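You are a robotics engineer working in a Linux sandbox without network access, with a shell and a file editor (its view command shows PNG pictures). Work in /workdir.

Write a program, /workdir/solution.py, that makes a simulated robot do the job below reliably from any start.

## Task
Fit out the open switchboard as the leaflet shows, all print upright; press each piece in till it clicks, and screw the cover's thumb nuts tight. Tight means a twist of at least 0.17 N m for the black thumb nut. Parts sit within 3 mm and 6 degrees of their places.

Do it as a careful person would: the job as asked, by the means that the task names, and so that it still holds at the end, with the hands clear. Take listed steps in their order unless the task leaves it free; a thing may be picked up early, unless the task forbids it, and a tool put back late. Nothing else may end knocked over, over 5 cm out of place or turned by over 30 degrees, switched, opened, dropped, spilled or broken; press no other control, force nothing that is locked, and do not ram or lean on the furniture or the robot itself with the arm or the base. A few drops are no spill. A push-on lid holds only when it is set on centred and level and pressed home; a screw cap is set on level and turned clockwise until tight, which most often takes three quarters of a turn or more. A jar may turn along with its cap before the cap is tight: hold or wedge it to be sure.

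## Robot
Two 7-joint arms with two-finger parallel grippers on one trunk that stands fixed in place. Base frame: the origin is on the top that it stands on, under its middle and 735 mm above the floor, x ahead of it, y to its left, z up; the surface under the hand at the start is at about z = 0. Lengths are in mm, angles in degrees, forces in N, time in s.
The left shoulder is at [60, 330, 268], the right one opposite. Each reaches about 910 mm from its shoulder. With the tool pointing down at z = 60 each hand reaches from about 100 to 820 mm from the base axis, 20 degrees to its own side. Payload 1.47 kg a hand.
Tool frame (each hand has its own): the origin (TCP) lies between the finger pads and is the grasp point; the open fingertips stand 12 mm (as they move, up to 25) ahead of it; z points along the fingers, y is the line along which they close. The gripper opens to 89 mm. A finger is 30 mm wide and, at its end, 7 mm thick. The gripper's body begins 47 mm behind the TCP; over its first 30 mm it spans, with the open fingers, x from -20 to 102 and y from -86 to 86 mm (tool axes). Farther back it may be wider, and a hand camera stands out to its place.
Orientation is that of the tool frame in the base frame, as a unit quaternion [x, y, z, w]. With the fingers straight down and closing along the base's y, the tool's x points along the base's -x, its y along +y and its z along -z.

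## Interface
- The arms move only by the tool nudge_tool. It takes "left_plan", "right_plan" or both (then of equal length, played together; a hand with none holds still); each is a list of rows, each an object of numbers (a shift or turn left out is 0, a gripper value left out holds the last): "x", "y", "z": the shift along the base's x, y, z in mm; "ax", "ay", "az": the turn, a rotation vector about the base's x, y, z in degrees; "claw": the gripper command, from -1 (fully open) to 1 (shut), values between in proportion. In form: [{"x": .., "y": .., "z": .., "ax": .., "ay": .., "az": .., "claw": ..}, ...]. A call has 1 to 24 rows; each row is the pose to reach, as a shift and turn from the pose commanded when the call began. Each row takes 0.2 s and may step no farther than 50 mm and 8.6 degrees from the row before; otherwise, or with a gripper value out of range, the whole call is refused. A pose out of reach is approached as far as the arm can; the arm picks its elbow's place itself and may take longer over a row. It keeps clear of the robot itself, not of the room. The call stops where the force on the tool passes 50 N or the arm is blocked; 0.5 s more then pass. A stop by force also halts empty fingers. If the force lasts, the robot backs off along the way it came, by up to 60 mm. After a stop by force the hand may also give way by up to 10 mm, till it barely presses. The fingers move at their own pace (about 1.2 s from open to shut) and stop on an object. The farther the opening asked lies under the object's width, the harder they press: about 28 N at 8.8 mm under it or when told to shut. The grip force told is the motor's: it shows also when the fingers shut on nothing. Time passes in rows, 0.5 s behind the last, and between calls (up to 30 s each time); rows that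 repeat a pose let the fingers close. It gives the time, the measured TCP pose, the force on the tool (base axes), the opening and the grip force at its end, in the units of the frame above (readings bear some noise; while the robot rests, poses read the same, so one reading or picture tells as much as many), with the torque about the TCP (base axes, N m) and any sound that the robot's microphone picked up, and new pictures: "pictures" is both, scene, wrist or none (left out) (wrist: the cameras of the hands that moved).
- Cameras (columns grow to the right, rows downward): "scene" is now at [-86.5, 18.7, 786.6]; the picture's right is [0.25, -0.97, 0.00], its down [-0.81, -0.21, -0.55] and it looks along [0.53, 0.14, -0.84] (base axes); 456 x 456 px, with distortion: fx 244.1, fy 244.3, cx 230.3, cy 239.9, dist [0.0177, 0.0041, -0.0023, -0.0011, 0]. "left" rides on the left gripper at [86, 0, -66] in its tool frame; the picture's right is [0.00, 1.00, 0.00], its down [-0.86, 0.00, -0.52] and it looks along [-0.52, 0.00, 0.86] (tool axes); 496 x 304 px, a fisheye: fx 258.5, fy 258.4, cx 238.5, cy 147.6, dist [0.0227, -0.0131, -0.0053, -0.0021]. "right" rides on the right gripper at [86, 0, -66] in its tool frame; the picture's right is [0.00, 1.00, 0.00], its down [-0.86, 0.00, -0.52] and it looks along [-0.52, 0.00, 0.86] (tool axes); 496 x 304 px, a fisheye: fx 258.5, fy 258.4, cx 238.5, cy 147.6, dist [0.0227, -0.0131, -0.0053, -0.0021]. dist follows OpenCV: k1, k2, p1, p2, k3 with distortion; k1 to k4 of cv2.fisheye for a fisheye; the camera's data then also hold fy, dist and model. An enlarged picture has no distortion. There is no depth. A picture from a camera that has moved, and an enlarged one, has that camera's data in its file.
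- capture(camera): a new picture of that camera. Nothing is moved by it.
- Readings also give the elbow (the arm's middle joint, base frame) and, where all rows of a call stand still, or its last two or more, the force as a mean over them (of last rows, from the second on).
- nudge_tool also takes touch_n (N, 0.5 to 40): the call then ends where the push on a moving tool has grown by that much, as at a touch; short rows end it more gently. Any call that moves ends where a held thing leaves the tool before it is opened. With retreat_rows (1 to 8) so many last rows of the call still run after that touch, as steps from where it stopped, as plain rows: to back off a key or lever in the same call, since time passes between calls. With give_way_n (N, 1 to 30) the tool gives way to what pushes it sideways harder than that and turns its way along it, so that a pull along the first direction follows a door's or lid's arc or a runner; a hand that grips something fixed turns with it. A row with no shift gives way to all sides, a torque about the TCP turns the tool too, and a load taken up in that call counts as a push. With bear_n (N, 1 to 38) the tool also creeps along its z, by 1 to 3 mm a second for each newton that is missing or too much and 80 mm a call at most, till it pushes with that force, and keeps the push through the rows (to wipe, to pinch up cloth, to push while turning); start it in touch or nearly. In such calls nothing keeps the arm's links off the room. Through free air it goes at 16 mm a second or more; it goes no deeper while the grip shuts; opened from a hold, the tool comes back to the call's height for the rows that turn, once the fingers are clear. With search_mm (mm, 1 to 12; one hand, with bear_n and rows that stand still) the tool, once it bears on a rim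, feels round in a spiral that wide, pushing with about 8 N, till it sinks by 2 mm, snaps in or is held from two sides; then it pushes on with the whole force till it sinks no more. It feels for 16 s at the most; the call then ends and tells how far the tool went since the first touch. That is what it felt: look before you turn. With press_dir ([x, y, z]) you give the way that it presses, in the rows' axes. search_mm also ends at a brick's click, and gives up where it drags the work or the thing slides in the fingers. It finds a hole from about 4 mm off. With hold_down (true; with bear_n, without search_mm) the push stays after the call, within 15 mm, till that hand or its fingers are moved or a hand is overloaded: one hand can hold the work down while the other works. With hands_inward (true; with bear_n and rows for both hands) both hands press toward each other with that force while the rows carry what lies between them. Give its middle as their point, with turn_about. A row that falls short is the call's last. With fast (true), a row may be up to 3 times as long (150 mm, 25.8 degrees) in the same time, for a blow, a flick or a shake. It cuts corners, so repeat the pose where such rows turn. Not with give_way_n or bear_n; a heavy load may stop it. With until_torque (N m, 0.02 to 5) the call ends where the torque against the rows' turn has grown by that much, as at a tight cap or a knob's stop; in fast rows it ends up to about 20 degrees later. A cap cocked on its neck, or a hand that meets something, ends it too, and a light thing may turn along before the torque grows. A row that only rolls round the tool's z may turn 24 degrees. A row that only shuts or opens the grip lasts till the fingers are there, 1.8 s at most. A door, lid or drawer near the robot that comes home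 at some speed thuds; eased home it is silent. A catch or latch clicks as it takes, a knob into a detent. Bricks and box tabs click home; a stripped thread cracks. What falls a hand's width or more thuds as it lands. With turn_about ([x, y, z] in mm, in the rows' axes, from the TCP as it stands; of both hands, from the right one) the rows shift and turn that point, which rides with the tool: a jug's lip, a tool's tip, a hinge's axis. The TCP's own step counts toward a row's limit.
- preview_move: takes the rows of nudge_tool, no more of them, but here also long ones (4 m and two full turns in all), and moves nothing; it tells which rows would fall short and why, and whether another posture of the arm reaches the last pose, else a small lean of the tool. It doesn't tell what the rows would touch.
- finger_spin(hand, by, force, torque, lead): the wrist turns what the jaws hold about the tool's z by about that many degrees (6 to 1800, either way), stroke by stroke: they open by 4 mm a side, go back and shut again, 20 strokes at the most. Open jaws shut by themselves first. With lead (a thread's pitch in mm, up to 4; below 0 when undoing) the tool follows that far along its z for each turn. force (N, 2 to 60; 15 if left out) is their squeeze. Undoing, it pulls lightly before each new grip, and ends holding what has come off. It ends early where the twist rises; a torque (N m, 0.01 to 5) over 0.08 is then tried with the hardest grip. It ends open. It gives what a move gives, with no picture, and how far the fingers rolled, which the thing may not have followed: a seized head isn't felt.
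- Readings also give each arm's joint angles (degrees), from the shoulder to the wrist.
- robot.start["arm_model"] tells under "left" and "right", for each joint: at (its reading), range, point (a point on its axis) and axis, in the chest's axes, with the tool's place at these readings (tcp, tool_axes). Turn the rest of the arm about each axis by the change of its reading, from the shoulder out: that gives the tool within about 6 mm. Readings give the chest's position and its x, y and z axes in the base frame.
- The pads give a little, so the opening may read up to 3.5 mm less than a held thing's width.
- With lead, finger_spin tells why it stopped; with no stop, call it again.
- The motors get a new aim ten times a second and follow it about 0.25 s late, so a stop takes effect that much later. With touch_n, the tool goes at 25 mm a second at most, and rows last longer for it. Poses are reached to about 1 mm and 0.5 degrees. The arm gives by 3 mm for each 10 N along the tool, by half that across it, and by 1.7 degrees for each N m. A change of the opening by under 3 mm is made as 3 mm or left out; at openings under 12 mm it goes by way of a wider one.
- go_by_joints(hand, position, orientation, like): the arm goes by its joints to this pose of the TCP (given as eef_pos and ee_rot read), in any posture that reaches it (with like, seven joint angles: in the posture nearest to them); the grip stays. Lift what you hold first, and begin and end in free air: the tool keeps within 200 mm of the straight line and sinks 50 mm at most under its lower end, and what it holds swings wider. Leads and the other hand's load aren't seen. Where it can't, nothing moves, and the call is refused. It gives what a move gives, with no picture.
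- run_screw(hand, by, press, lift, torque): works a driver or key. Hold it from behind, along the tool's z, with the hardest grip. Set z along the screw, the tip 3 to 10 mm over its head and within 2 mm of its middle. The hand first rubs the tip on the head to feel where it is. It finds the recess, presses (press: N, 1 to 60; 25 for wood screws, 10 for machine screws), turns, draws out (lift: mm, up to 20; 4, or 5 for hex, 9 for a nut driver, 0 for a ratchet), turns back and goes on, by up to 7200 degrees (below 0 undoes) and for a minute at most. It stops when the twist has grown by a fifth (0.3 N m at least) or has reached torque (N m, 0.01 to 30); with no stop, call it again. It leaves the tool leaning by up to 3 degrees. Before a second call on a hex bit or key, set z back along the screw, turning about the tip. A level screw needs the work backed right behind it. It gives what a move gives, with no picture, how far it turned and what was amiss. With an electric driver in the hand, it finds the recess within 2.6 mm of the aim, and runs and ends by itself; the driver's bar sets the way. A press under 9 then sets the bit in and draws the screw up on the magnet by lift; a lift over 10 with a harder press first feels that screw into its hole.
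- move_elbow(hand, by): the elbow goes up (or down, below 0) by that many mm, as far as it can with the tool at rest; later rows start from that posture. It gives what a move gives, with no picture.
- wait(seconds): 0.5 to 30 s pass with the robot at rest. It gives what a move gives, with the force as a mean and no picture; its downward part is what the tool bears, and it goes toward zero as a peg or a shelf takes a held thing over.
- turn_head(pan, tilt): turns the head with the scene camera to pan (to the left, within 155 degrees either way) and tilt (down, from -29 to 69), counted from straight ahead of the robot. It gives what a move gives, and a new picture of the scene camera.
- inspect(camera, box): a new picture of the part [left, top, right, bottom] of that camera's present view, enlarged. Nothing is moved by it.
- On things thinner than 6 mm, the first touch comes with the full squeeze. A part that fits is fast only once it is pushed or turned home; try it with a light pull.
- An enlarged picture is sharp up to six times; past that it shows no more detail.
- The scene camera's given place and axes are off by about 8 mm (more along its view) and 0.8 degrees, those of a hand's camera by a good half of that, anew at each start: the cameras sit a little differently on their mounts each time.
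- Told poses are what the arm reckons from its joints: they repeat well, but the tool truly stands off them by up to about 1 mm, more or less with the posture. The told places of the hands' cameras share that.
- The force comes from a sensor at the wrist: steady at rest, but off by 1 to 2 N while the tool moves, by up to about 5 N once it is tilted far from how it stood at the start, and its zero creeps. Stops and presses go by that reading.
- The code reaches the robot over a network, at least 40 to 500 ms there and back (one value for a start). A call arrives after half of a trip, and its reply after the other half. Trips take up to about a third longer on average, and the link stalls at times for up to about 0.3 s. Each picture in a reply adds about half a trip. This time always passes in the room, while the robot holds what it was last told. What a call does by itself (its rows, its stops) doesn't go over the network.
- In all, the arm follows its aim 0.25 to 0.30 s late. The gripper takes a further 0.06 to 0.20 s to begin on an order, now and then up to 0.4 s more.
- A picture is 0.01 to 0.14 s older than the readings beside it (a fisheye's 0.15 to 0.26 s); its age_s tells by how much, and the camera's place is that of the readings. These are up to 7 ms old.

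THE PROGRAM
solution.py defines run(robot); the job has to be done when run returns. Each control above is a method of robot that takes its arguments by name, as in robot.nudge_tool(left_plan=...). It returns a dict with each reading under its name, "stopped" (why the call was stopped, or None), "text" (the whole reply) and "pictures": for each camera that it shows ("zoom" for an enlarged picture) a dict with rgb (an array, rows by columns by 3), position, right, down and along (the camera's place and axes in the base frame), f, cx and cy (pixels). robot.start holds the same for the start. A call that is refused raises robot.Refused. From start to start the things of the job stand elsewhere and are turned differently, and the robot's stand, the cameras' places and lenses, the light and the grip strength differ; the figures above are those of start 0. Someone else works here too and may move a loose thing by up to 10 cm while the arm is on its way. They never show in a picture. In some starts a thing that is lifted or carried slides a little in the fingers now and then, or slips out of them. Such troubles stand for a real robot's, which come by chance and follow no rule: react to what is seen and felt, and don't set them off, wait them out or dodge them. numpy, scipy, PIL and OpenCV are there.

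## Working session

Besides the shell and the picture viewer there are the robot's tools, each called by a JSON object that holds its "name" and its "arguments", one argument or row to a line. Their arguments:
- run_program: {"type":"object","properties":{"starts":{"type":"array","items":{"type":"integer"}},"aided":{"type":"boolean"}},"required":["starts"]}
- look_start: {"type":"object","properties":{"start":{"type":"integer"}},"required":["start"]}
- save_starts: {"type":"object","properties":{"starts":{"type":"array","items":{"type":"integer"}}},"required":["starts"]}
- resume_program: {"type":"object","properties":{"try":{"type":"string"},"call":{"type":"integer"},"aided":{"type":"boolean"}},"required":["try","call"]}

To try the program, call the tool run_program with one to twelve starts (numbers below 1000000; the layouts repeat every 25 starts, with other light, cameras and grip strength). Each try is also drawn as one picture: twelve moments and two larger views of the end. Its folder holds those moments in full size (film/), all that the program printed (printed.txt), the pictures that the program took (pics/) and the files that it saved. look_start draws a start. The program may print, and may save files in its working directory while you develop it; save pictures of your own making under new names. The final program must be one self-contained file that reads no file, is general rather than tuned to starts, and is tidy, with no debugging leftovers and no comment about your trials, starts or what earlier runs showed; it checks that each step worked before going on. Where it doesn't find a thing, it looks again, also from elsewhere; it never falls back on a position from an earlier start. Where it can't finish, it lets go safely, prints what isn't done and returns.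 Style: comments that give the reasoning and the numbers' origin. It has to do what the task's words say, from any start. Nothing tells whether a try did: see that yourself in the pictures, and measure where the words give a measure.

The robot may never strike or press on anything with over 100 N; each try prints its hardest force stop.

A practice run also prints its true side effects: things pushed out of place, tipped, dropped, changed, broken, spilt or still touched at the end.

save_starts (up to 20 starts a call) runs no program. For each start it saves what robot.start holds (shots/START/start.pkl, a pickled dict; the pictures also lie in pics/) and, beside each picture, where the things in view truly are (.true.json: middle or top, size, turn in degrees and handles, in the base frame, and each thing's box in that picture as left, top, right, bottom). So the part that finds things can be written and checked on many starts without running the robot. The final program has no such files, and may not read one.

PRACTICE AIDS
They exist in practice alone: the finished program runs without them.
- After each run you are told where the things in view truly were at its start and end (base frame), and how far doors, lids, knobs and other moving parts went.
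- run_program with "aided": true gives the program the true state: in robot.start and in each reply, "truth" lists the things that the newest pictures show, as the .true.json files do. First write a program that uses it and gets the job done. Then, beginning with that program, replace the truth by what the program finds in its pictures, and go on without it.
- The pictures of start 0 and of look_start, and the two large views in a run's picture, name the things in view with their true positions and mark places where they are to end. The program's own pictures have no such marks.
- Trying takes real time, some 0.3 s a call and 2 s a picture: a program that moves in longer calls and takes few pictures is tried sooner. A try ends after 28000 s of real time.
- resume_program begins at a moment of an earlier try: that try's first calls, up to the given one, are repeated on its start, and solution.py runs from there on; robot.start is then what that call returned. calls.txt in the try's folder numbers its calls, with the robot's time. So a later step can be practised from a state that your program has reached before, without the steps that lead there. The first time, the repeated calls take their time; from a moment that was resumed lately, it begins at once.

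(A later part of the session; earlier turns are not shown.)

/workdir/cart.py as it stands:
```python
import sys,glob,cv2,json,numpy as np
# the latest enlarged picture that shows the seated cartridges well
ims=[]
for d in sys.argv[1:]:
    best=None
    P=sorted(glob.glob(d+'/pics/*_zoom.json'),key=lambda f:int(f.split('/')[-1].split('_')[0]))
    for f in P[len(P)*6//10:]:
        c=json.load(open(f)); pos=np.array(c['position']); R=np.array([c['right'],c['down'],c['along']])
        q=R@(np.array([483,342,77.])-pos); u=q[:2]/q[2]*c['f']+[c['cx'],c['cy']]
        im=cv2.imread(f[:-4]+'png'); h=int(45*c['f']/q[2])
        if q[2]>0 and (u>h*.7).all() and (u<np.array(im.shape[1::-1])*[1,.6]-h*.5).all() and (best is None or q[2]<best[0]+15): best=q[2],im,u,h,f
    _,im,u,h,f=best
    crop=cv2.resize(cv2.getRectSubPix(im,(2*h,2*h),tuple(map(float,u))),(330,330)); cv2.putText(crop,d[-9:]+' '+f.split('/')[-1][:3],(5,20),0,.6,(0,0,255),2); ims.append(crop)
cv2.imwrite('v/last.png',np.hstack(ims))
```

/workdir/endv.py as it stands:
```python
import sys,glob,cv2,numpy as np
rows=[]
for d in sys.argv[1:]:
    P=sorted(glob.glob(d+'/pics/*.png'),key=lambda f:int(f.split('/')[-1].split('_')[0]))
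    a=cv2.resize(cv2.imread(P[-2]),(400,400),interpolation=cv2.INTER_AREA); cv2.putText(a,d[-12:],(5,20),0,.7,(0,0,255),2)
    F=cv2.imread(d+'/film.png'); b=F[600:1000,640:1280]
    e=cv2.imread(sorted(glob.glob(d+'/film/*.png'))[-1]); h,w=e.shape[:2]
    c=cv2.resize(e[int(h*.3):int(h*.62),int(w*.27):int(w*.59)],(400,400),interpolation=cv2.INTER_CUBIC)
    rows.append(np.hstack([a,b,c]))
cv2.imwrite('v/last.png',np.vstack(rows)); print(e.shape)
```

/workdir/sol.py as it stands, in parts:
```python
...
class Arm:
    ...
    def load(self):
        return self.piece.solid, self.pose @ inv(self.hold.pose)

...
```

View /workdir/v/c044.png

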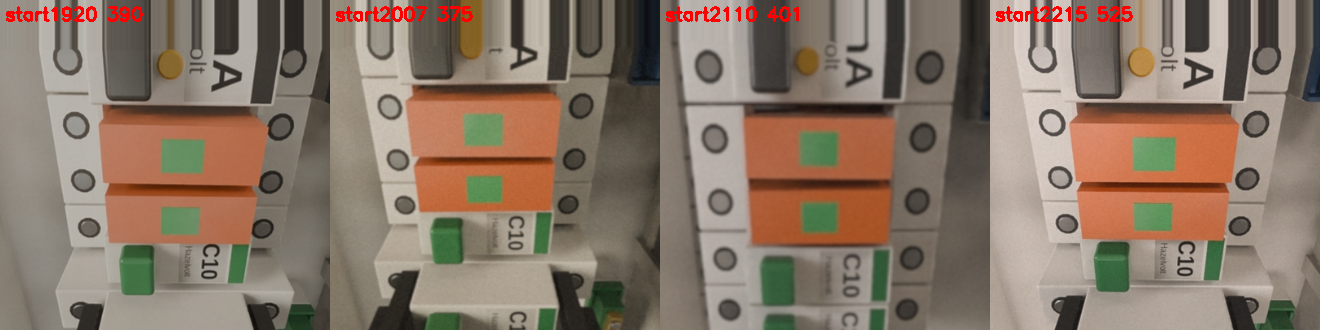

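View /workdir/v/e044.png

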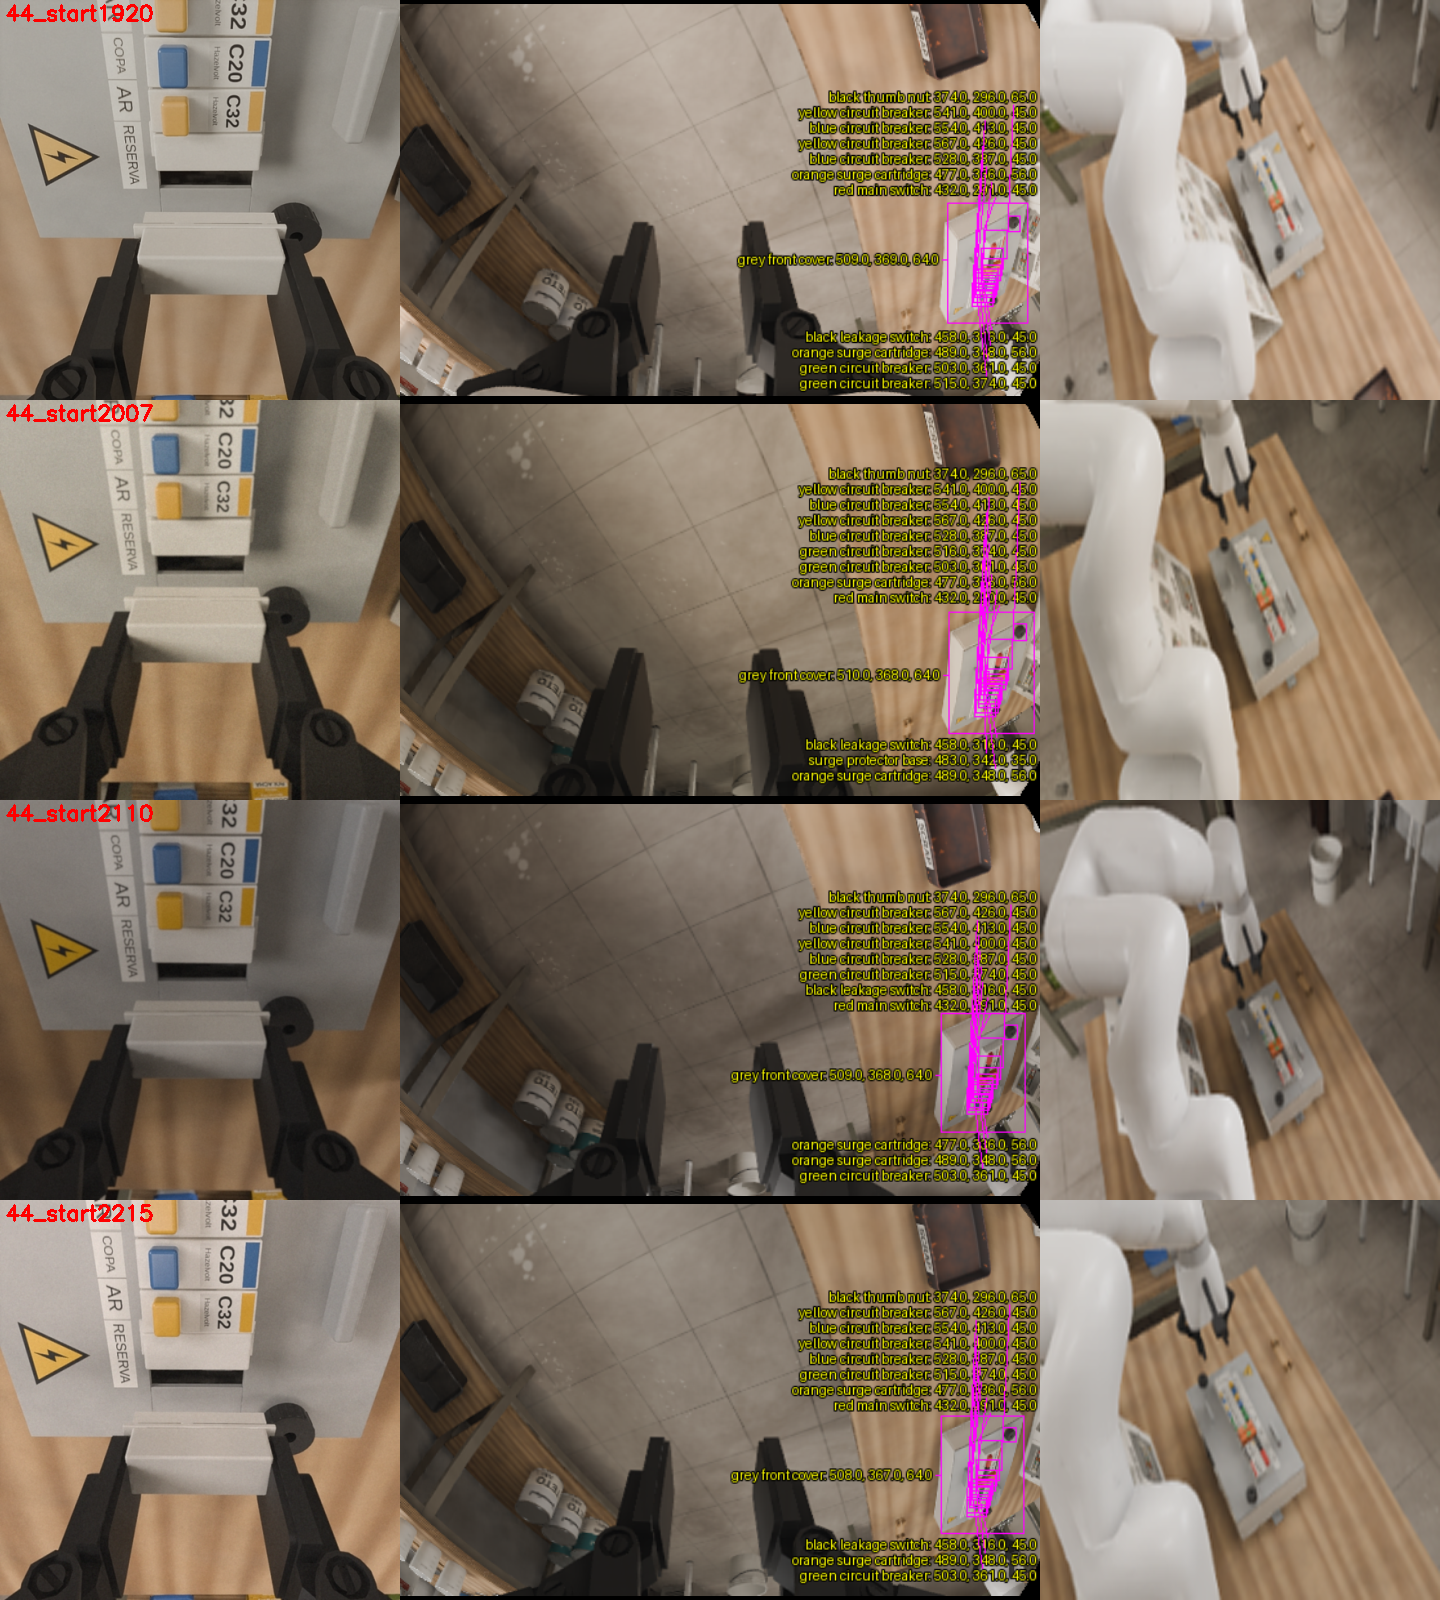

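{"name": "run_program", "arguments": {
  "starts": [2316,2417,2519,2621]
}}

```text
start 2316: the program ran to its end; ended at 1499 s after 552 calls; force stops 0; side effects: none; picture: runs/045_start2316/film.png
truly, at the start (base frame, mm): grey front cover middle [696.0, 629.0, 11.0], turned 140.0 degrees; cable entry plate middle [684.0, 340.0, 17.0], turned -128.0 degrees; red main switch middle [92.0, 212.0, 18.0], turned 54.0 degrees; black leakage switch middle [384.0, -24.0, 18.0], turned 133.0 degrees; surge protector base middle [235.0, 269.0, 18.0], turned -176.0 degrees; orange surge cartridge middle [160.0, 159.0, 7.0], turned -126.0 degrees; orange surge cartridge middle [253.0, 110.0, 7.0], turned 61.0 degrees; green circuit breaker middle [344.0, 83.0, 38.0], turned 62.0 degrees; green circuit breaker middle [290.0, 189.0, 38.0], turned 46.0 degrees; blue circuit breaker middle [458.0, 48.0, 38.0], turned 27.0 degrees; yellow circuit breaker middle [390.0, 125.0, 38.0], turned 49.0 degrees; blue circuit breaker middle [435.0, 165.0, 38.0], turned 17.0 degrees; yellow circuit breaker middle [337.0, 224.0, 38.0], turned 42.0 degrees; blue neutral bar middle [635.0, 251.0, 5.0], turned -54.0 degrees; green earth bar middle [584.0, 175.0, 5.0], turned 83.0 degrees; black thumb nut middle [709.0, 419.0, 9.0], turned -24.0 degrees
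truly, at the end (base frame, mm): grey front cover middle [508.0, 367.0, 64.0], turned 45.0 degrees; cable entry plate middle [444.0, 432.0, 35.0], turned -135.0 degrees; red main switch middle [432.0, 290.0, 45.0], turned 45.0 degrees; black leakage switch middle [458.0, 316.0, 45.0], turned 45.0 degrees; surge protector base middle [483.0, 342.0, 35.0], turned 45.0 degrees; orange surge cartridge middle [477.0, 336.0, 56.0], turned 45.0 degrees; orange surge cartridge middle [489.0, 348.0, 56.0], turned -135.0 degrees; green circuit breaker middle [503.0, 361.0, 45.0], turned 45.0 degrees; green circuit breaker middle [516.0, 374.0, 45.0], turned 45.0 degrees; blue circuit breaker middle [528.0, 387.0, 45.0], turned 45.0 degrees; yellow circuit breaker middle [541.0, 400.0, 45.0], turned 45.0 degrees; blue circuit breaker middle [554.0, 413.0, 45.0], turned 45.0 degrees; yellow circuit breaker middle [567.0, 426.0, 45.0], turned 45.0 degrees; blue neutral bar middle [404.0, 353.0, 37.0], turned 45.0 degrees; green earth bar middle [524.0, 473.0, 37.0], turned 45.0 degrees; black thumb nut middle [374.0, 296.0, 65.0], turned -167.0 degrees
The switchboard is complete; 15 pieces were heard to click.

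start 2417: the program ran to its end; ended at 1422 s after 543 calls; force stops 0; side effects: none; picture: runs/045_start2417/film.png
truly, at the start (base frame, mm): grey front cover middle [755.0, 577.0, 11.0], turned 127.0 degrees; cable entry plate middle [577.0, 137.0, 17.0], turned 134.0 degrees; red main switch middle [275.0, 144.0, 38.0], turned 15.0 degrees; black leakage switch middle [409.0, -17.0, 18.0], turned -14.0 degrees; surge protector base middle [161.0, 81.0, 18.0], turned 137.0 degrees; orange surge cartridge middle [323.0, 36.0, 7.0], turned -26.0 degrees; orange surge cartridge middle [75.0, 212.0, 7.0], turned 147.0 degrees; green circuit breaker middle [471.0, 52.0, 38.0], turned 49.0 degrees; green circuit breaker middle [232.0, 263.0, 38.0], turned 25.0 degrees; blue circuit breaker middle [500.0, 99.0, 38.0], turned 69.0 degrees; yellow circuit breaker middle [369.0, 94.0, 38.0], turned 51.0 degrees; blue circuit breaker middle [419.0, 159.0, 38.0], turned 35.0 degrees; yellow circuit breaker middle [305.0, 283.0, 38.0], turned 47.0 degrees; blue neutral bar middle [658.0, 278.0, 5.0], turned -130.0 degrees; green earth bar middle [330.0, -103.0, 5.0], turned 145.0 degrees; black thumb nut middle [619.0, 301.0, 9.0], turned -48.0 degrees
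truly, at the end (base frame, mm): grey front cover middle [508.0, 368.0, 64.0], turned 45.0 degrees; cable entry plate middle [445.0, 432.0, 35.0], turned -135.0 degrees; red main switch middle [432.0, 290.0, 45.0], turned 45.0 degrees; black leakage switch middle [458.0, 316.0, 45.0], turned 45.0 degrees; surge protector base middle [483.0, 342.0, 35.0], turned 45.0 degrees; orange surge cartridge middle [477.0, 336.0, 56.0], turned -136.0 degrees; orange surge cartridge middle [489.0, 348.0, 56.0], turned 45.0 degrees; green circuit breaker middle [503.0, 361.0, 45.0], turned 45.0 degrees; green circuit breaker middle [516.0, 374.0, 45.0], turned 45.0 degrees; blue circuit breaker middle [528.0, 387.0, 45.0], turned 45.0 degrees; yellow circuit breaker middle [541.0, 400.0, 45.0], turned 45.0 degrees; blue circuit breaker middle [554.0, 413.0, 45.0], turned 44.0 degrees; yellow circuit breaker middle [567.0, 426.0, 45.0], turned 45.0 degrees; blue neutral bar middle [404.0, 353.0, 37.0], turned 45.0 degrees; green earth bar middle [524.0, 473.0, 37.0], turned 45.0 degrees; black thumb nut middle [374.0, 296.0, 65.0], turned -168.0 degrees
At the cartridge: the fingers stopped at 0.0 mm on the cartridge.
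The switchboard is complete; 15 pieces were heard to click.

start 2519: the program ran to its end; ended at 1473 s after 540 calls; force stops 0; side effects: none; picture: runs/045_start2519/film.png
truly, at the start (base frame, mm): grey front cover middle [712.0, 622.0, 11.0], turned 135.0 degrees; cable entry plate middle [778.0, 305.0, 5.0], turned -105.0 degrees; red main switch middle [377.0, 53.0, 18.0], turned 174.0 degrees; black leakage switch middle [145.0, 236.0, 18.0], turned 123.0 degrees; surge protector base middle [271.0, 95.0, 18.0], turned 141.0 degrees; orange surge cartridge middle [293.0, -16.0, 7.0], turned 23.0 degrees; orange surge cartridge middle [210.0, 146.0, 7.0], turned 109.0 degrees; green circuit breaker middle [457.0, 48.0, 38.0], turned 45.0 degrees; green circuit breaker middle [305.0, 218.0, 38.0], turned 43.0 degrees; blue circuit breaker middle [498.0, 68.0, 38.0], turned 39.0 degrees; yellow circuit breaker middle [380.0, 125.0, 38.0], turned 45.0 degrees; blue circuit breaker middle [411.0, 175.0, 38.0], turned 65.0 degrees; yellow circuit breaker middle [328.0, 271.0, 38.0], turned 53.0 degrees; blue neutral bar middle [599.0, 194.0, 5.0], turned -37.0 degrees; green earth bar middle [531.0, 114.0, 5.0], turned -76.0 degrees; black thumb nut middle [823.0, 388.0, 9.0], turned 20.0 degrees
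truly, at the end (base frame, mm): grey front cover middle [508.0, 367.0, 64.0], turned 45.0 degrees; cable entry plate middle [444.0, 432.0, 35.0], turned 45.0 degrees; red main switch middle [432.0, 291.0, 45.0], turned 45.0 degrees; black leakage switch middle [458.0, 316.0, 45.0], turned 45.0 degrees; surge protector base middle [483.0, 342.0, 35.0], turned 45.0 degrees; orange surge cartridge middle [477.0, 336.0, 56.0], turned 44.0 degrees; orange surge cartridge middle [489.0, 348.0, 56.0], turned -135.0 degrees; green circuit breaker middle [515.0, 374.0, 45.0], turned 45.0 degrees; green circuit breaker middle [503.0, 361.0, 45.0], turned 45.0 degrees; blue circuit breaker middle [554.0, 413.0, 45.0], turned 44.0 degrees; yellow circuit breaker middle [541.0, 400.0, 45.0], turned 44.0 degrees; blue circuit breaker middle [528.0, 387.0, 45.0], turned 45.0 degrees; yellow circuit breaker middle [567.0, 426.0, 45.0], turned 44.0 degrees; blue neutral bar middle [404.0, 353.0, 37.0], turned 45.0 degrees; green earth bar middle [524.0, 473.0, 37.0], turned 45.0 degrees; black thumb nut middle [580.0, 503.0, 65.0], turned -65.0 degrees
At the entry plate: the fingers stopped at 26.0 mm on the entry plate.
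At the leakage switch: the right hand stopped short: stopped in row 4 (right hand): the force on the tool changed by as much as was asked; the commanded pose now lies on the row's line, as far along as the tool got.
The switchboard is complete; 15 pieces were heard to click.

start 2621: the program ran to its end; ended at 1659 s after 567 calls; force stops 0; side effects: none; picture: runs/045_start2621/film.png
truly, at the start (base frame, mm): grey front cover middle [785.0, 515.0, 11.0], turned 136.0 degrees; cable entry plate middle [778.0, 307.0, 20.0], turned -76.0 degrees; red main switch middle [242.0, 149.0, 18.0], turned 135.0 degrees; black leakage switch middle [357.0, 35.0, 38.0], turned 44.0 degrees; surge protector base middle [171.0, 210.0, 18.0], turned 145.0 degrees; orange surge cartridge middle [410.0, -38.0, 7.0], turned -176.0 degrees; orange surge cartridge middle [260.0, 23.0, 7.0], turned 156.0 degrees; green circuit breaker middle [455.0, 62.0, 38.0], turned 41.0 degrees; green circuit breaker middle [316.0, 199.0, 38.0], turned 46.0 degrees; blue circuit breaker middle [491.0, 82.0, 38.0], turned 45.0 degrees; yellow circuit breaker middle [387.0, 132.0, 38.0], turned 50.0 degrees; blue circuit breaker middle [414.0, 159.0, 38.0], turned 45.0 degrees; yellow circuit breaker middle [252.0, 306.0, 38.0], turned 48.0 degrees; blue neutral bar middle [488.0, 168.0, 5.0], turned -33.0 degrees; green earth bar middle [563.0, 211.0, 5.0], turned 151.0 degrees; black thumb nut middle [664.0, 348.0, 9.0], turned -113.0 degrees
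truly, at the end (base frame, mm): grey front cover middle [508.0, 368.0, 64.0], turned 45.0 degrees; cable entry plate middle [444.0, 432.0, 35.0], turned -135.0 degrees; red main switch middle [432.0, 291.0, 45.0], turned 45.0 degrees; black leakage switch middle [458.0, 316.0, 45.0], turned 45.0 degrees; surge protector base middle [483.0, 342.0, 35.0], turned 45.0 degrees; orange surge cartridge middle [478.0, 337.0, 56.0], turned -135.0 degrees; orange surge cartridge middle [489.0, 348.0, 56.0], turned -135.0 degrees; green circuit breaker middle [503.0, 361.0, 45.0], turned 45.0 degrees; green circuit breaker middle [515.0, 374.0, 45.0], turned 45.0 degrees; blue circuit breaker middle [528.0, 387.0, 45.0], turned 45.0 degrees; yellow circuit breaker middle [541.0, 400.0, 45.0], turned 45.0 degrees; blue circuit breaker middle [554.0, 413.0, 45.0], turned 45.0 degrees; yellow circuit breaker middle [567.0, 426.0, 45.0], turned 45.0 degrees; blue neutral bar middle [404.0, 353.0, 37.0], turned 45.0 degrees; green earth bar middle [524.0, 473.0, 37.0], turned 45.0 degrees; black thumb nut middle [580.0, 503.0, 65.0], turned 86.0 degrees
At the entry plate: the fingers stopped at 8.0 mm on the entry plate.
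At the entry plate: the fingers stopped at 26.0 mm on the entry plate.
The switchboard is complete; 15 pieces were heard to click.
```

```bash
cd /workdir; R="runs/045_start2316 runs/045_start2417 runs/045_start2519 runs/045_start2621"; python3 cart.py $R; cp v/last.png v/c045.png; python3 endv.py $R; python3 -c "
import cv2,numpy as np
e=cv2.imread('v/last.png'); c=cv2.imread('v/c045.png')
rows=[np.hstack([cv2.resize(c[:,330*i:330*i+330],(400,400)),e[400*i:400*i+400,:400],e[400*i:400*i+400,1040:]]) for i in range(4)]
cv2.imwrite('v/e045.png',np.vstack(rows))"; for r in $R; do grep -c finger_spin $r/calls.txt; done
```

```text
(400, 640, 3)
8
8
8
8
```

View /workdir/v/e045.png

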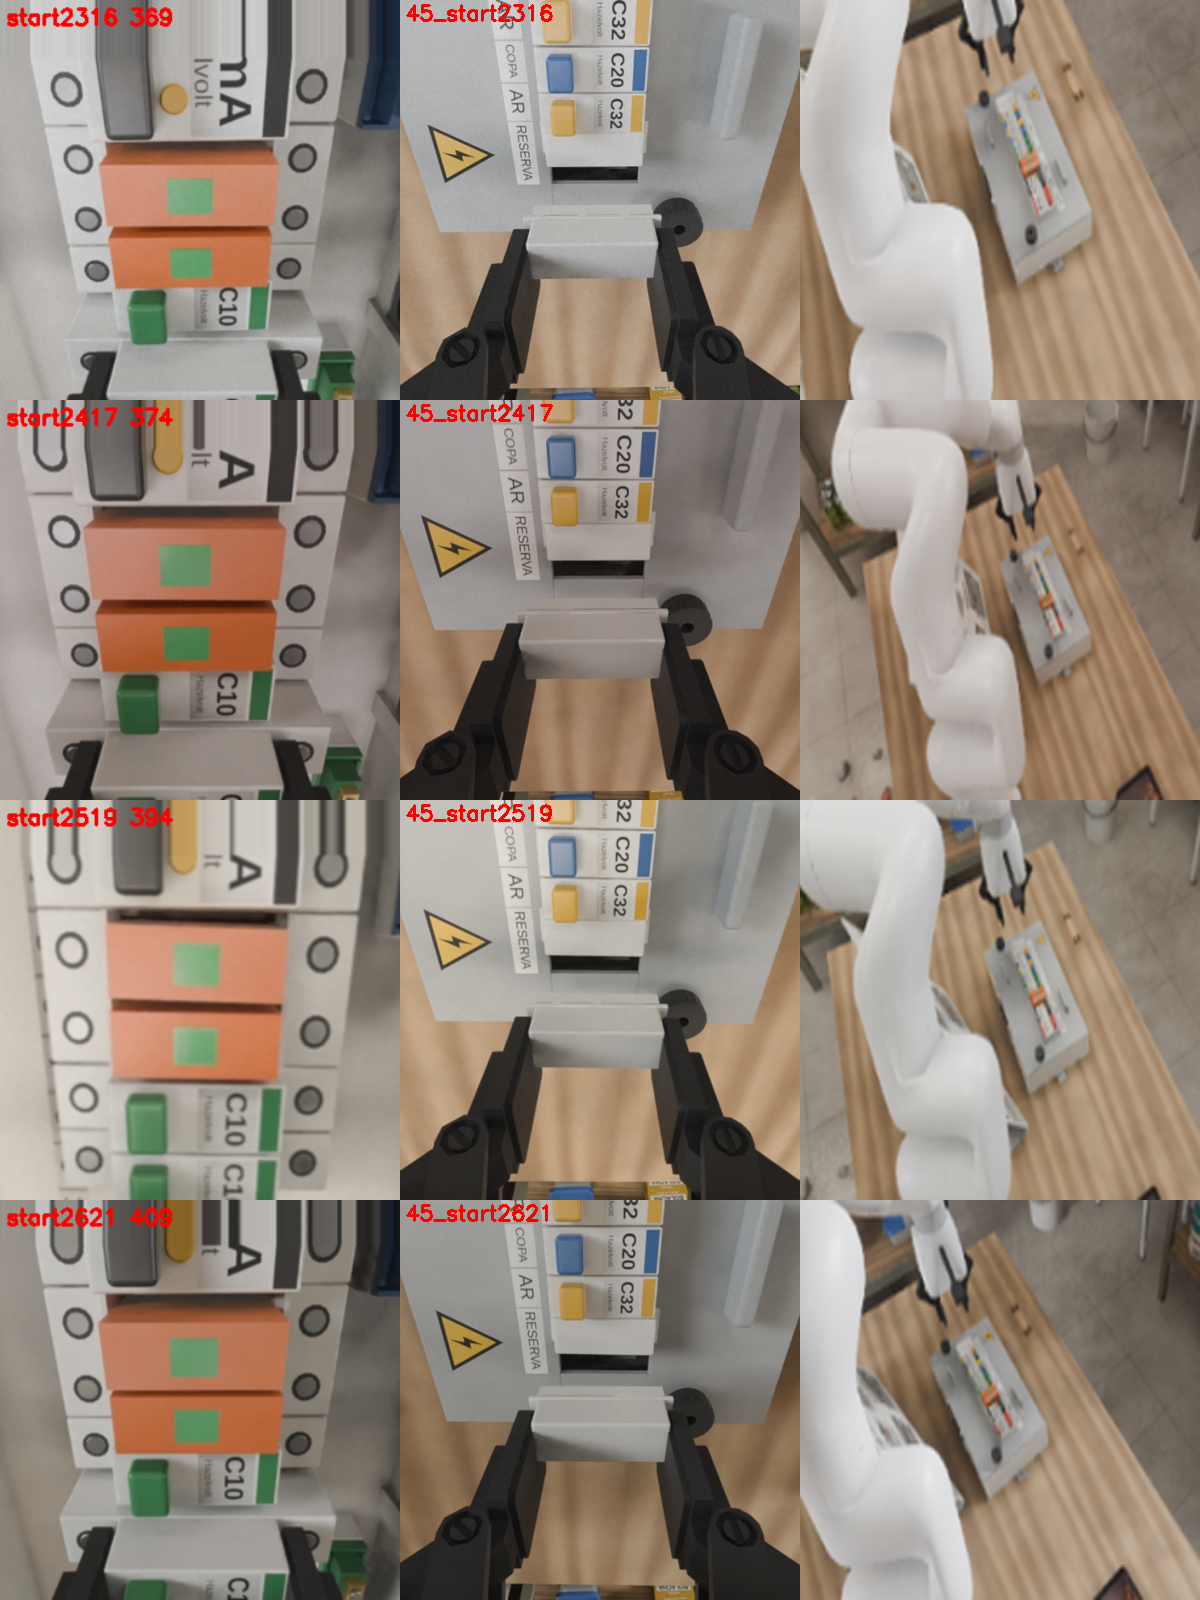

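{"name": "run_program", "arguments": {
  "starts": [2722,2824,2945,3010]
}}

```text
start 2722: the program ran to its end; ended at 1525 s after 523 calls; force stops 0; side effects: none; picture: runs/046_start2722/film.png
truly, at the start (base frame, mm): grey front cover middle [807.0, 559.0, 11.0], turned 134.0 degrees; cable entry plate middle [725.0, 422.0, 17.0], turned 122.0 degrees; red main switch middle [276.0, 22.0, 18.0], turned -122.0 degrees; black leakage switch middle [359.0, -76.0, 18.0], turned -62.0 degrees; surge protector base middle [226.0, 206.0, 28.0], turned 36.0 degrees; orange surge cartridge middle [267.0, 135.0, 7.0], turned -134.0 degrees; orange surge cartridge middle [649.0, 260.0, 7.0], turned -146.0 degrees; green circuit breaker middle [459.0, 38.0, 38.0], turned 33.0 degrees; green circuit breaker middle [317.0, 303.0, 38.0], turned 44.0 degrees; blue circuit breaker middle [499.0, 92.0, 38.0], turned 40.0 degrees; yellow circuit breaker middle [371.0, 144.0, 38.0], turned 47.0 degrees; blue circuit breaker middle [430.0, 195.0, 38.0], turned 34.0 degrees; yellow circuit breaker middle [336.0, 237.0, 38.0], turned 45.0 degrees; blue neutral bar middle [760.0, 299.0, 5.0], turned 47.0 degrees; green earth bar middle [204.0, 323.0, 5.0], turned 160.0 degrees; white blanking piece middle [149.0, 125.0, 9.0], turned -51.0 degrees
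truly, at the end (base frame, mm): grey front cover middle [509.0, 368.0, 64.0], turned 45.0 degrees; cable entry plate middle [444.0, 432.0, 35.0], turned -135.0 degrees; red main switch middle [432.0, 291.0, 45.0], turned 45.0 degrees; black leakage switch middle [458.0, 316.0, 45.0], turned 45.0 degrees; surge protector base middle [483.0, 342.0, 35.0], turned -135.0 degrees; orange surge cartridge middle [477.0, 336.0, 56.0], turned 45.0 degrees; orange surge cartridge middle [489.0, 348.0, 56.0], turned -135.0 degrees; green circuit breaker middle [503.0, 361.0, 45.0], turned 45.0 degrees; green circuit breaker middle [515.0, 374.0, 45.0], turned 45.0 degrees; blue circuit breaker middle [528.0, 387.0, 45.0], turned 45.0 degrees; yellow circuit breaker middle [541.0, 400.0, 45.0], turned 45.0 degrees; blue circuit breaker middle [554.0, 413.0, 45.0], turned 45.0 degrees; yellow circuit breaker middle [567.0, 426.0, 45.0], turned 45.0 degrees; blue neutral bar middle [404.0, 353.0, 37.0], turned 45.0 degrees; green earth bar middle [524.0, 473.0, 37.0], turned -135.0 degrees; black thumb nut middle [580.0, 503.0, 65.0], turned -44.0 degrees
The switchboard is complete; 15 pieces were heard to click.

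start 2824: the program ran to its end; ended at 1712 s after 649 calls; force stops 0; side effects: none; picture: runs/046_start2824/film.png
truly, at the start (base frame, mm): grey front cover middle [772.0, 568.0, 11.0], turned 138.0 degrees; cable entry plate middle [847.0, 350.0, 17.0], turned 62.0 degrees; red main switch middle [150.0, 227.0, 18.0], turned -26.0 degrees; black leakage switch middle [357.0, 31.0, 18.0], turned 49.0 degrees; surge protector base middle [223.0, 193.0, 28.0], turned 44.0 degrees; orange surge cartridge middle [606.0, 230.0, 7.0], turned -150.0 degrees; orange surge cartridge middle [295.0, -4.0, 7.0], turned -81.0 degrees; green circuit breaker middle [456.0, 50.0, 38.0], turned 35.0 degrees; green circuit breaker middle [287.0, 221.0, 38.0], turned 47.0 degrees; blue circuit breaker middle [501.0, 83.0, 38.0], turned 30.0 degrees; yellow circuit breaker middle [380.0, 142.0, 38.0], turned 44.0 degrees; blue circuit breaker middle [425.0, 163.0, 38.0], turned 58.0 degrees; yellow circuit breaker middle [328.0, 239.0, 38.0], turned 35.0 degrees; blue neutral bar middle [386.0, -68.0, 5.0], turned 32.0 degrees; green earth bar middle [571.0, 148.0, 5.0], turned -97.0 degrees; black thumb nut middle [656.0, 490.0, 9.0], turned 9.0 degrees
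truly, at the end (base frame, mm): grey front cover middle [508.0, 368.0, 64.0], turned 45.0 degrees; cable entry plate middle [444.0, 432.0, 35.0], turned -135.0 degrees; red main switch middle [432.0, 291.0, 45.0], turned 45.0 degrees; black leakage switch middle [458.0, 316.0, 45.0], turned 45.0 degrees; surge protector base middle [483.0, 342.0, 35.0], turned 45.0 degrees; orange surge cartridge middle [489.0, 348.0, 56.0], turned -135.0 degrees; orange surge cartridge middle [477.0, 336.0, 56.0], turned -135.0 degrees; green circuit breaker middle [503.0, 361.0, 45.0], turned 45.0 degrees; green circuit breaker middle [515.0, 374.0, 45.0], turned 45.0 degrees; blue circuit breaker middle [528.0, 387.0, 45.0], turned 45.0 degrees; yellow circuit breaker middle [567.0, 426.0, 45.0], turned 45.0 degrees; blue circuit breaker middle [554.0, 413.0, 45.0], turned 45.0 degrees; yellow circuit breaker middle [541.0, 400.0, 45.0], turned 45.0 degrees; blue neutral bar middle [404.0, 353.0, 37.0], turned 45.0 degrees; green earth bar middle [524.0, 473.0, 37.0], turned 45.0 degrees; black thumb nut middle [580.0, 503.0, 65.0], turned 153.0 degrees
At the blue bar: the blue bar has left the fingers.
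At the entry plate: the entry plate has left the fingers.
At the surge base: the surge base sits badly in the fingers.
At the blank: the right hand stopped short: stopped in row 4 (right hand): the force on the tool changed by as much as was asked; the commanded pose now lies on the row's line, as far along as the tool got.
At the blank: the blank has left the fingers.
At the blank: the fingers stopped at 0.0 mm on the blank.
At the blank: the right hand stopped short: stopped in row 4 (right hand): the force on the tool changed by as much as was asked; the commanded pose now lies on the row's line, as far along as the tool got.
The switchboard is complete; 15 pieces were heard to click.

start 2945: the program ran to its end; ended at 1573 s after 602 calls; force stops 0; side effects: none; picture: runs/046_start2945/film.png
truly, at the start (base frame, mm): grey front cover middle [739.0, 564.0, 11.0], turned -44.0 degrees; cable entry plate middle [441.0, 363.0, 21.0], turned 37.0 degrees; red main switch middle [359.0, -73.0, 18.0], turned 179.0 degrees; black leakage switch middle [274.0, 54.0, 18.0], turned 0.0 degrees; surge protector base middle [133.0, 91.0, 18.0], turned 62.0 degrees; orange surge cartridge middle [184.0, 220.0, 7.0], turned -133.0 degrees; orange surge cartridge middle [551.0, 133.0, 7.0], turned -158.0 degrees; green circuit breaker middle [419.0, 31.0, 38.0], turned 40.0 degrees; green circuit breaker middle [310.0, 209.0, 38.0], turned 45.0 degrees; blue circuit breaker middle [475.0, 56.0, 38.0], turned 14.0 degrees; yellow circuit breaker middle [347.0, 109.0, 38.0], turned 39.0 degrees; blue circuit breaker middle [387.0, 136.0, 38.0], turned 53.0 degrees; yellow circuit breaker middle [384.0, 199.0, 38.0], turned 47.0 degrees;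 blue neutral bar middle [586.0, 228.0, 5.0], turned 65.0 degrees; green earth bar middle [698.0, 230.0, 5.0], turned -9.0 degrees; black thumb nut middle [637.0, 278.0, 9.0], turned -69.0 degrees
truly, at the end (base frame, mm): grey front cover middle [508.0, 368.0, 64.0], turned 45.0 degrees; cable entry plate middle [444.0, 432.0, 35.0], turned 45.0 degrees; red main switch middle [432.0, 291.0, 45.0], turned 45.0 degrees; black leakage switch middle [458.0, 316.0, 45.0], turned 45.0 degrees; surge protector base middle [483.0, 342.0, 35.0], turned 45.0 degrees; orange surge cartridge middle [489.0, 348.0, 56.0], turned 45.0 degrees; orange surge cartridge middle [477.0, 336.0, 56.0], turned -135.0 degrees; green circuit breaker middle [503.0, 361.0, 45.0], turned 45.0 degrees; green circuit breaker middle [515.0, 374.0, 45.0], turned 45.0 degrees; blue circuit breaker middle [528.0, 387.0, 45.0], turned 45.0 degrees; yellow circuit breaker middle [541.0, 400.0, 45.0], turned 45.0 degrees; blue circuit breaker middle [554.0, 413.0, 45.0], turned 45.0 degrees; yellow circuit breaker middle [567.0, 426.0, 45.0], turned 45.0 degrees; blue neutral bar middle [404.0, 353.0, 37.0], turned 45.0 degrees; black thumb nut middle [374.0, 296.0, 65.0], turned -113.0 degrees; white blanking piece middle [579.0, 439.0, 62.0], turned 45.0 degrees
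At the blue bar: the blue bar has left the fingers.
At the blue bar: the blue bar has met something on its way in.
At the yellow breaker: the yellow breaker has met something on its way in.
At the yellow breaker: the yellow breaker sits badly in the fingers.
At the blank: the blank has left the fingers.
The switchboard is complete; 15 pieces were heard to click.

start 3010: the program ran to its end; ended at 1480 s after 548 calls; force stops 0; side effects: none; picture: runs/046_start3010/film.png
truly, at the start (base frame, mm): grey front cover middle [803.0, 566.0, 11.0], turned 135.0 degrees; cable entry plate middle [792.0, 289.0, 17.0], turned -137.0 degrees; red main switch middle [345.0, 77.0, 38.0], turned 45.0 degrees; black leakage switch middle [309.0, 7.0, 18.0], turned 93.0 degrees; surge protector base middle [181.0, 238.0, 18.0], turned -125.0 degrees; orange surge cartridge middle [344.0, -92.0, 7.0], turned -16.0 degrees; orange surge cartridge middle [571.0, 191.0, 7.0], turned -69.0 degrees; green circuit breaker middle [430.0, 23.0, 38.0], turned 36.0 degrees; green circuit breaker middle [284.0, 228.0, 38.0], turned 46.0 degrees; blue circuit breaker middle [493.0, 90.0, 38.0], turned 35.0 degrees; yellow circuit breaker middle [366.0, 157.0, 38.0], turned 41.0 degrees; blue circuit breaker middle [414.0, 177.0, 38.0], turned 44.0 degrees; yellow circuit breaker middle [301.0, 296.0, 38.0], turned 46.0 degrees; blue neutral bar middle [248.0, 135.0, 5.0], turned -132.0 degrees; green earth bar middle [655.0, 279.0, 5.0], turned 100.0 degrees; black thumb nut middle [509.0, 163.0, 9.0], turned 42.0 degrees
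truly, at the end (base frame, mm): grey front cover middle [510.0, 368.0, 64.0], turned 45.0 degrees; cable entry plate middle [444.0, 432.0, 35.0], turned -135.0 degrees; red main switch middle [432.0, 291.0, 45.0], turned 45.0 degrees; black leakage switch middle [458.0, 316.0, 45.0], turned 45.0 degrees; surge protector base middle [483.0, 342.0, 35.0], turned 45.0 degrees; orange surge cartridge middle [477.0, 336.0, 56.0], turned 45.0 degrees; orange surge cartridge middle [489.0, 348.0, 56.0], turned 45.0 degrees; green circuit breaker middle [503.0, 361.0, 45.0], turned 45.0 degrees; green circuit breaker middle [515.0, 374.0, 45.0], turned 45.0 degrees; blue circuit breaker middle [528.0, 387.0, 45.0], turned 44.0 degrees; yellow circuit breaker middle [541.0, 400.0, 45.0], turned 44.0 degrees; blue circuit breaker middle [554.0, 413.0, 45.0], turned 44.0 degrees; yellow circuit breaker middle [567.0, 426.0, 45.0], turned 45.0 degrees; blue neutral bar middle [404.0, 353.0, 37.0], turned 45.0 degrees; green earth bar middle [524.0, 473.0, 37.0], turned 45.0 degrees; black thumb nut middle [374.0, 296.0, 65.0], turned 130.0 degrees
The switchboard is complete; 15 pieces were heard to click.
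```

```bash
cd /workdir; R="runs/046_start2722 runs/046_start2824 runs/046_start2945 runs/046_start3010"; python3 cart.py $R; cp v/last.png v/c046.png; python3 endv.py $R; python3 -c "
import cv2,numpy as np
e=cv2.imread('v/last.png'); c=cv2.imread('v/c046.png')
rows=[np.hstack([cv2.resize(c[:,330*i:330*i+330],(400,400)),e[400*i:400*i+400,:400],e[400*i:400*i+400,1040:]]) for i in range(4)]
cv2.imwrite('v/e046.png',np.vstack(rows))"; for r in $R; do grep -c finger_spin $r/calls.txt; done
cat > t58.py <<'E'
import sys,glob,cv2,json,numpy as np
# crops round a world point from the enlarged pictures that look at it from nearest
def crops(d,pt,lo,hi,half,n=4):
    P=sorted(glob.glob(d+'/pics/*_zoom.json'),key=lambda f:int(f.split('/')[-1].split('_')[0])); out=[]
    for f in P[int(len(P)*lo):int(len(P)*hi)]:
        c=json.load(open(f)); R=np.array([c['right'],c['down'],c['along']]); q=R@(np.array(pt)-c['position'])
        if q[2]<=0 or q[2]>330: continue
        u=q[:2]/q[2]*c['f']+[c['cx'],c['cy']]; im=cv2.imread(f[:-4]+'png'); h=int(half*c['f']/q[2])
        if (u>h*.5).all() and (u<np.array(im.shape[1::-1])*[1,.7]-h*.4).all():
            crop=cv2.resize(cv2.getRectSubPix(im,(2*h,2*h),tuple(map(float,u))),(330,330)); cv2.putText(crop,d[-9:]+' '+f.split('/')[-1][:3],(5,20),0,.6,(0,0,255),2); out.append(crop)
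    out=[out[i] for i in np.linspace(0,len(out)-1,n).astype(int)]
    return np.hstack(out)
cv2.imwrite('v/x046.png',np.vstack([crops('runs/046_start2945',(524,473,40),.3,.85,55),crops('runs/046_start2722',(483,342,50),.35,.75,55),crops('runs/046_start2722',(524,473,40),.15,.8,55)]))
E
python3 t58.py
```

```text
(400, 640, 3)
8
8
8
8
  File "/workdir/cart.py", line 12, in <module>
    _,im,u,h,f=best
    ^^^^^^^^^^
TypeError: cannot unpack non-iterable NoneType object
```

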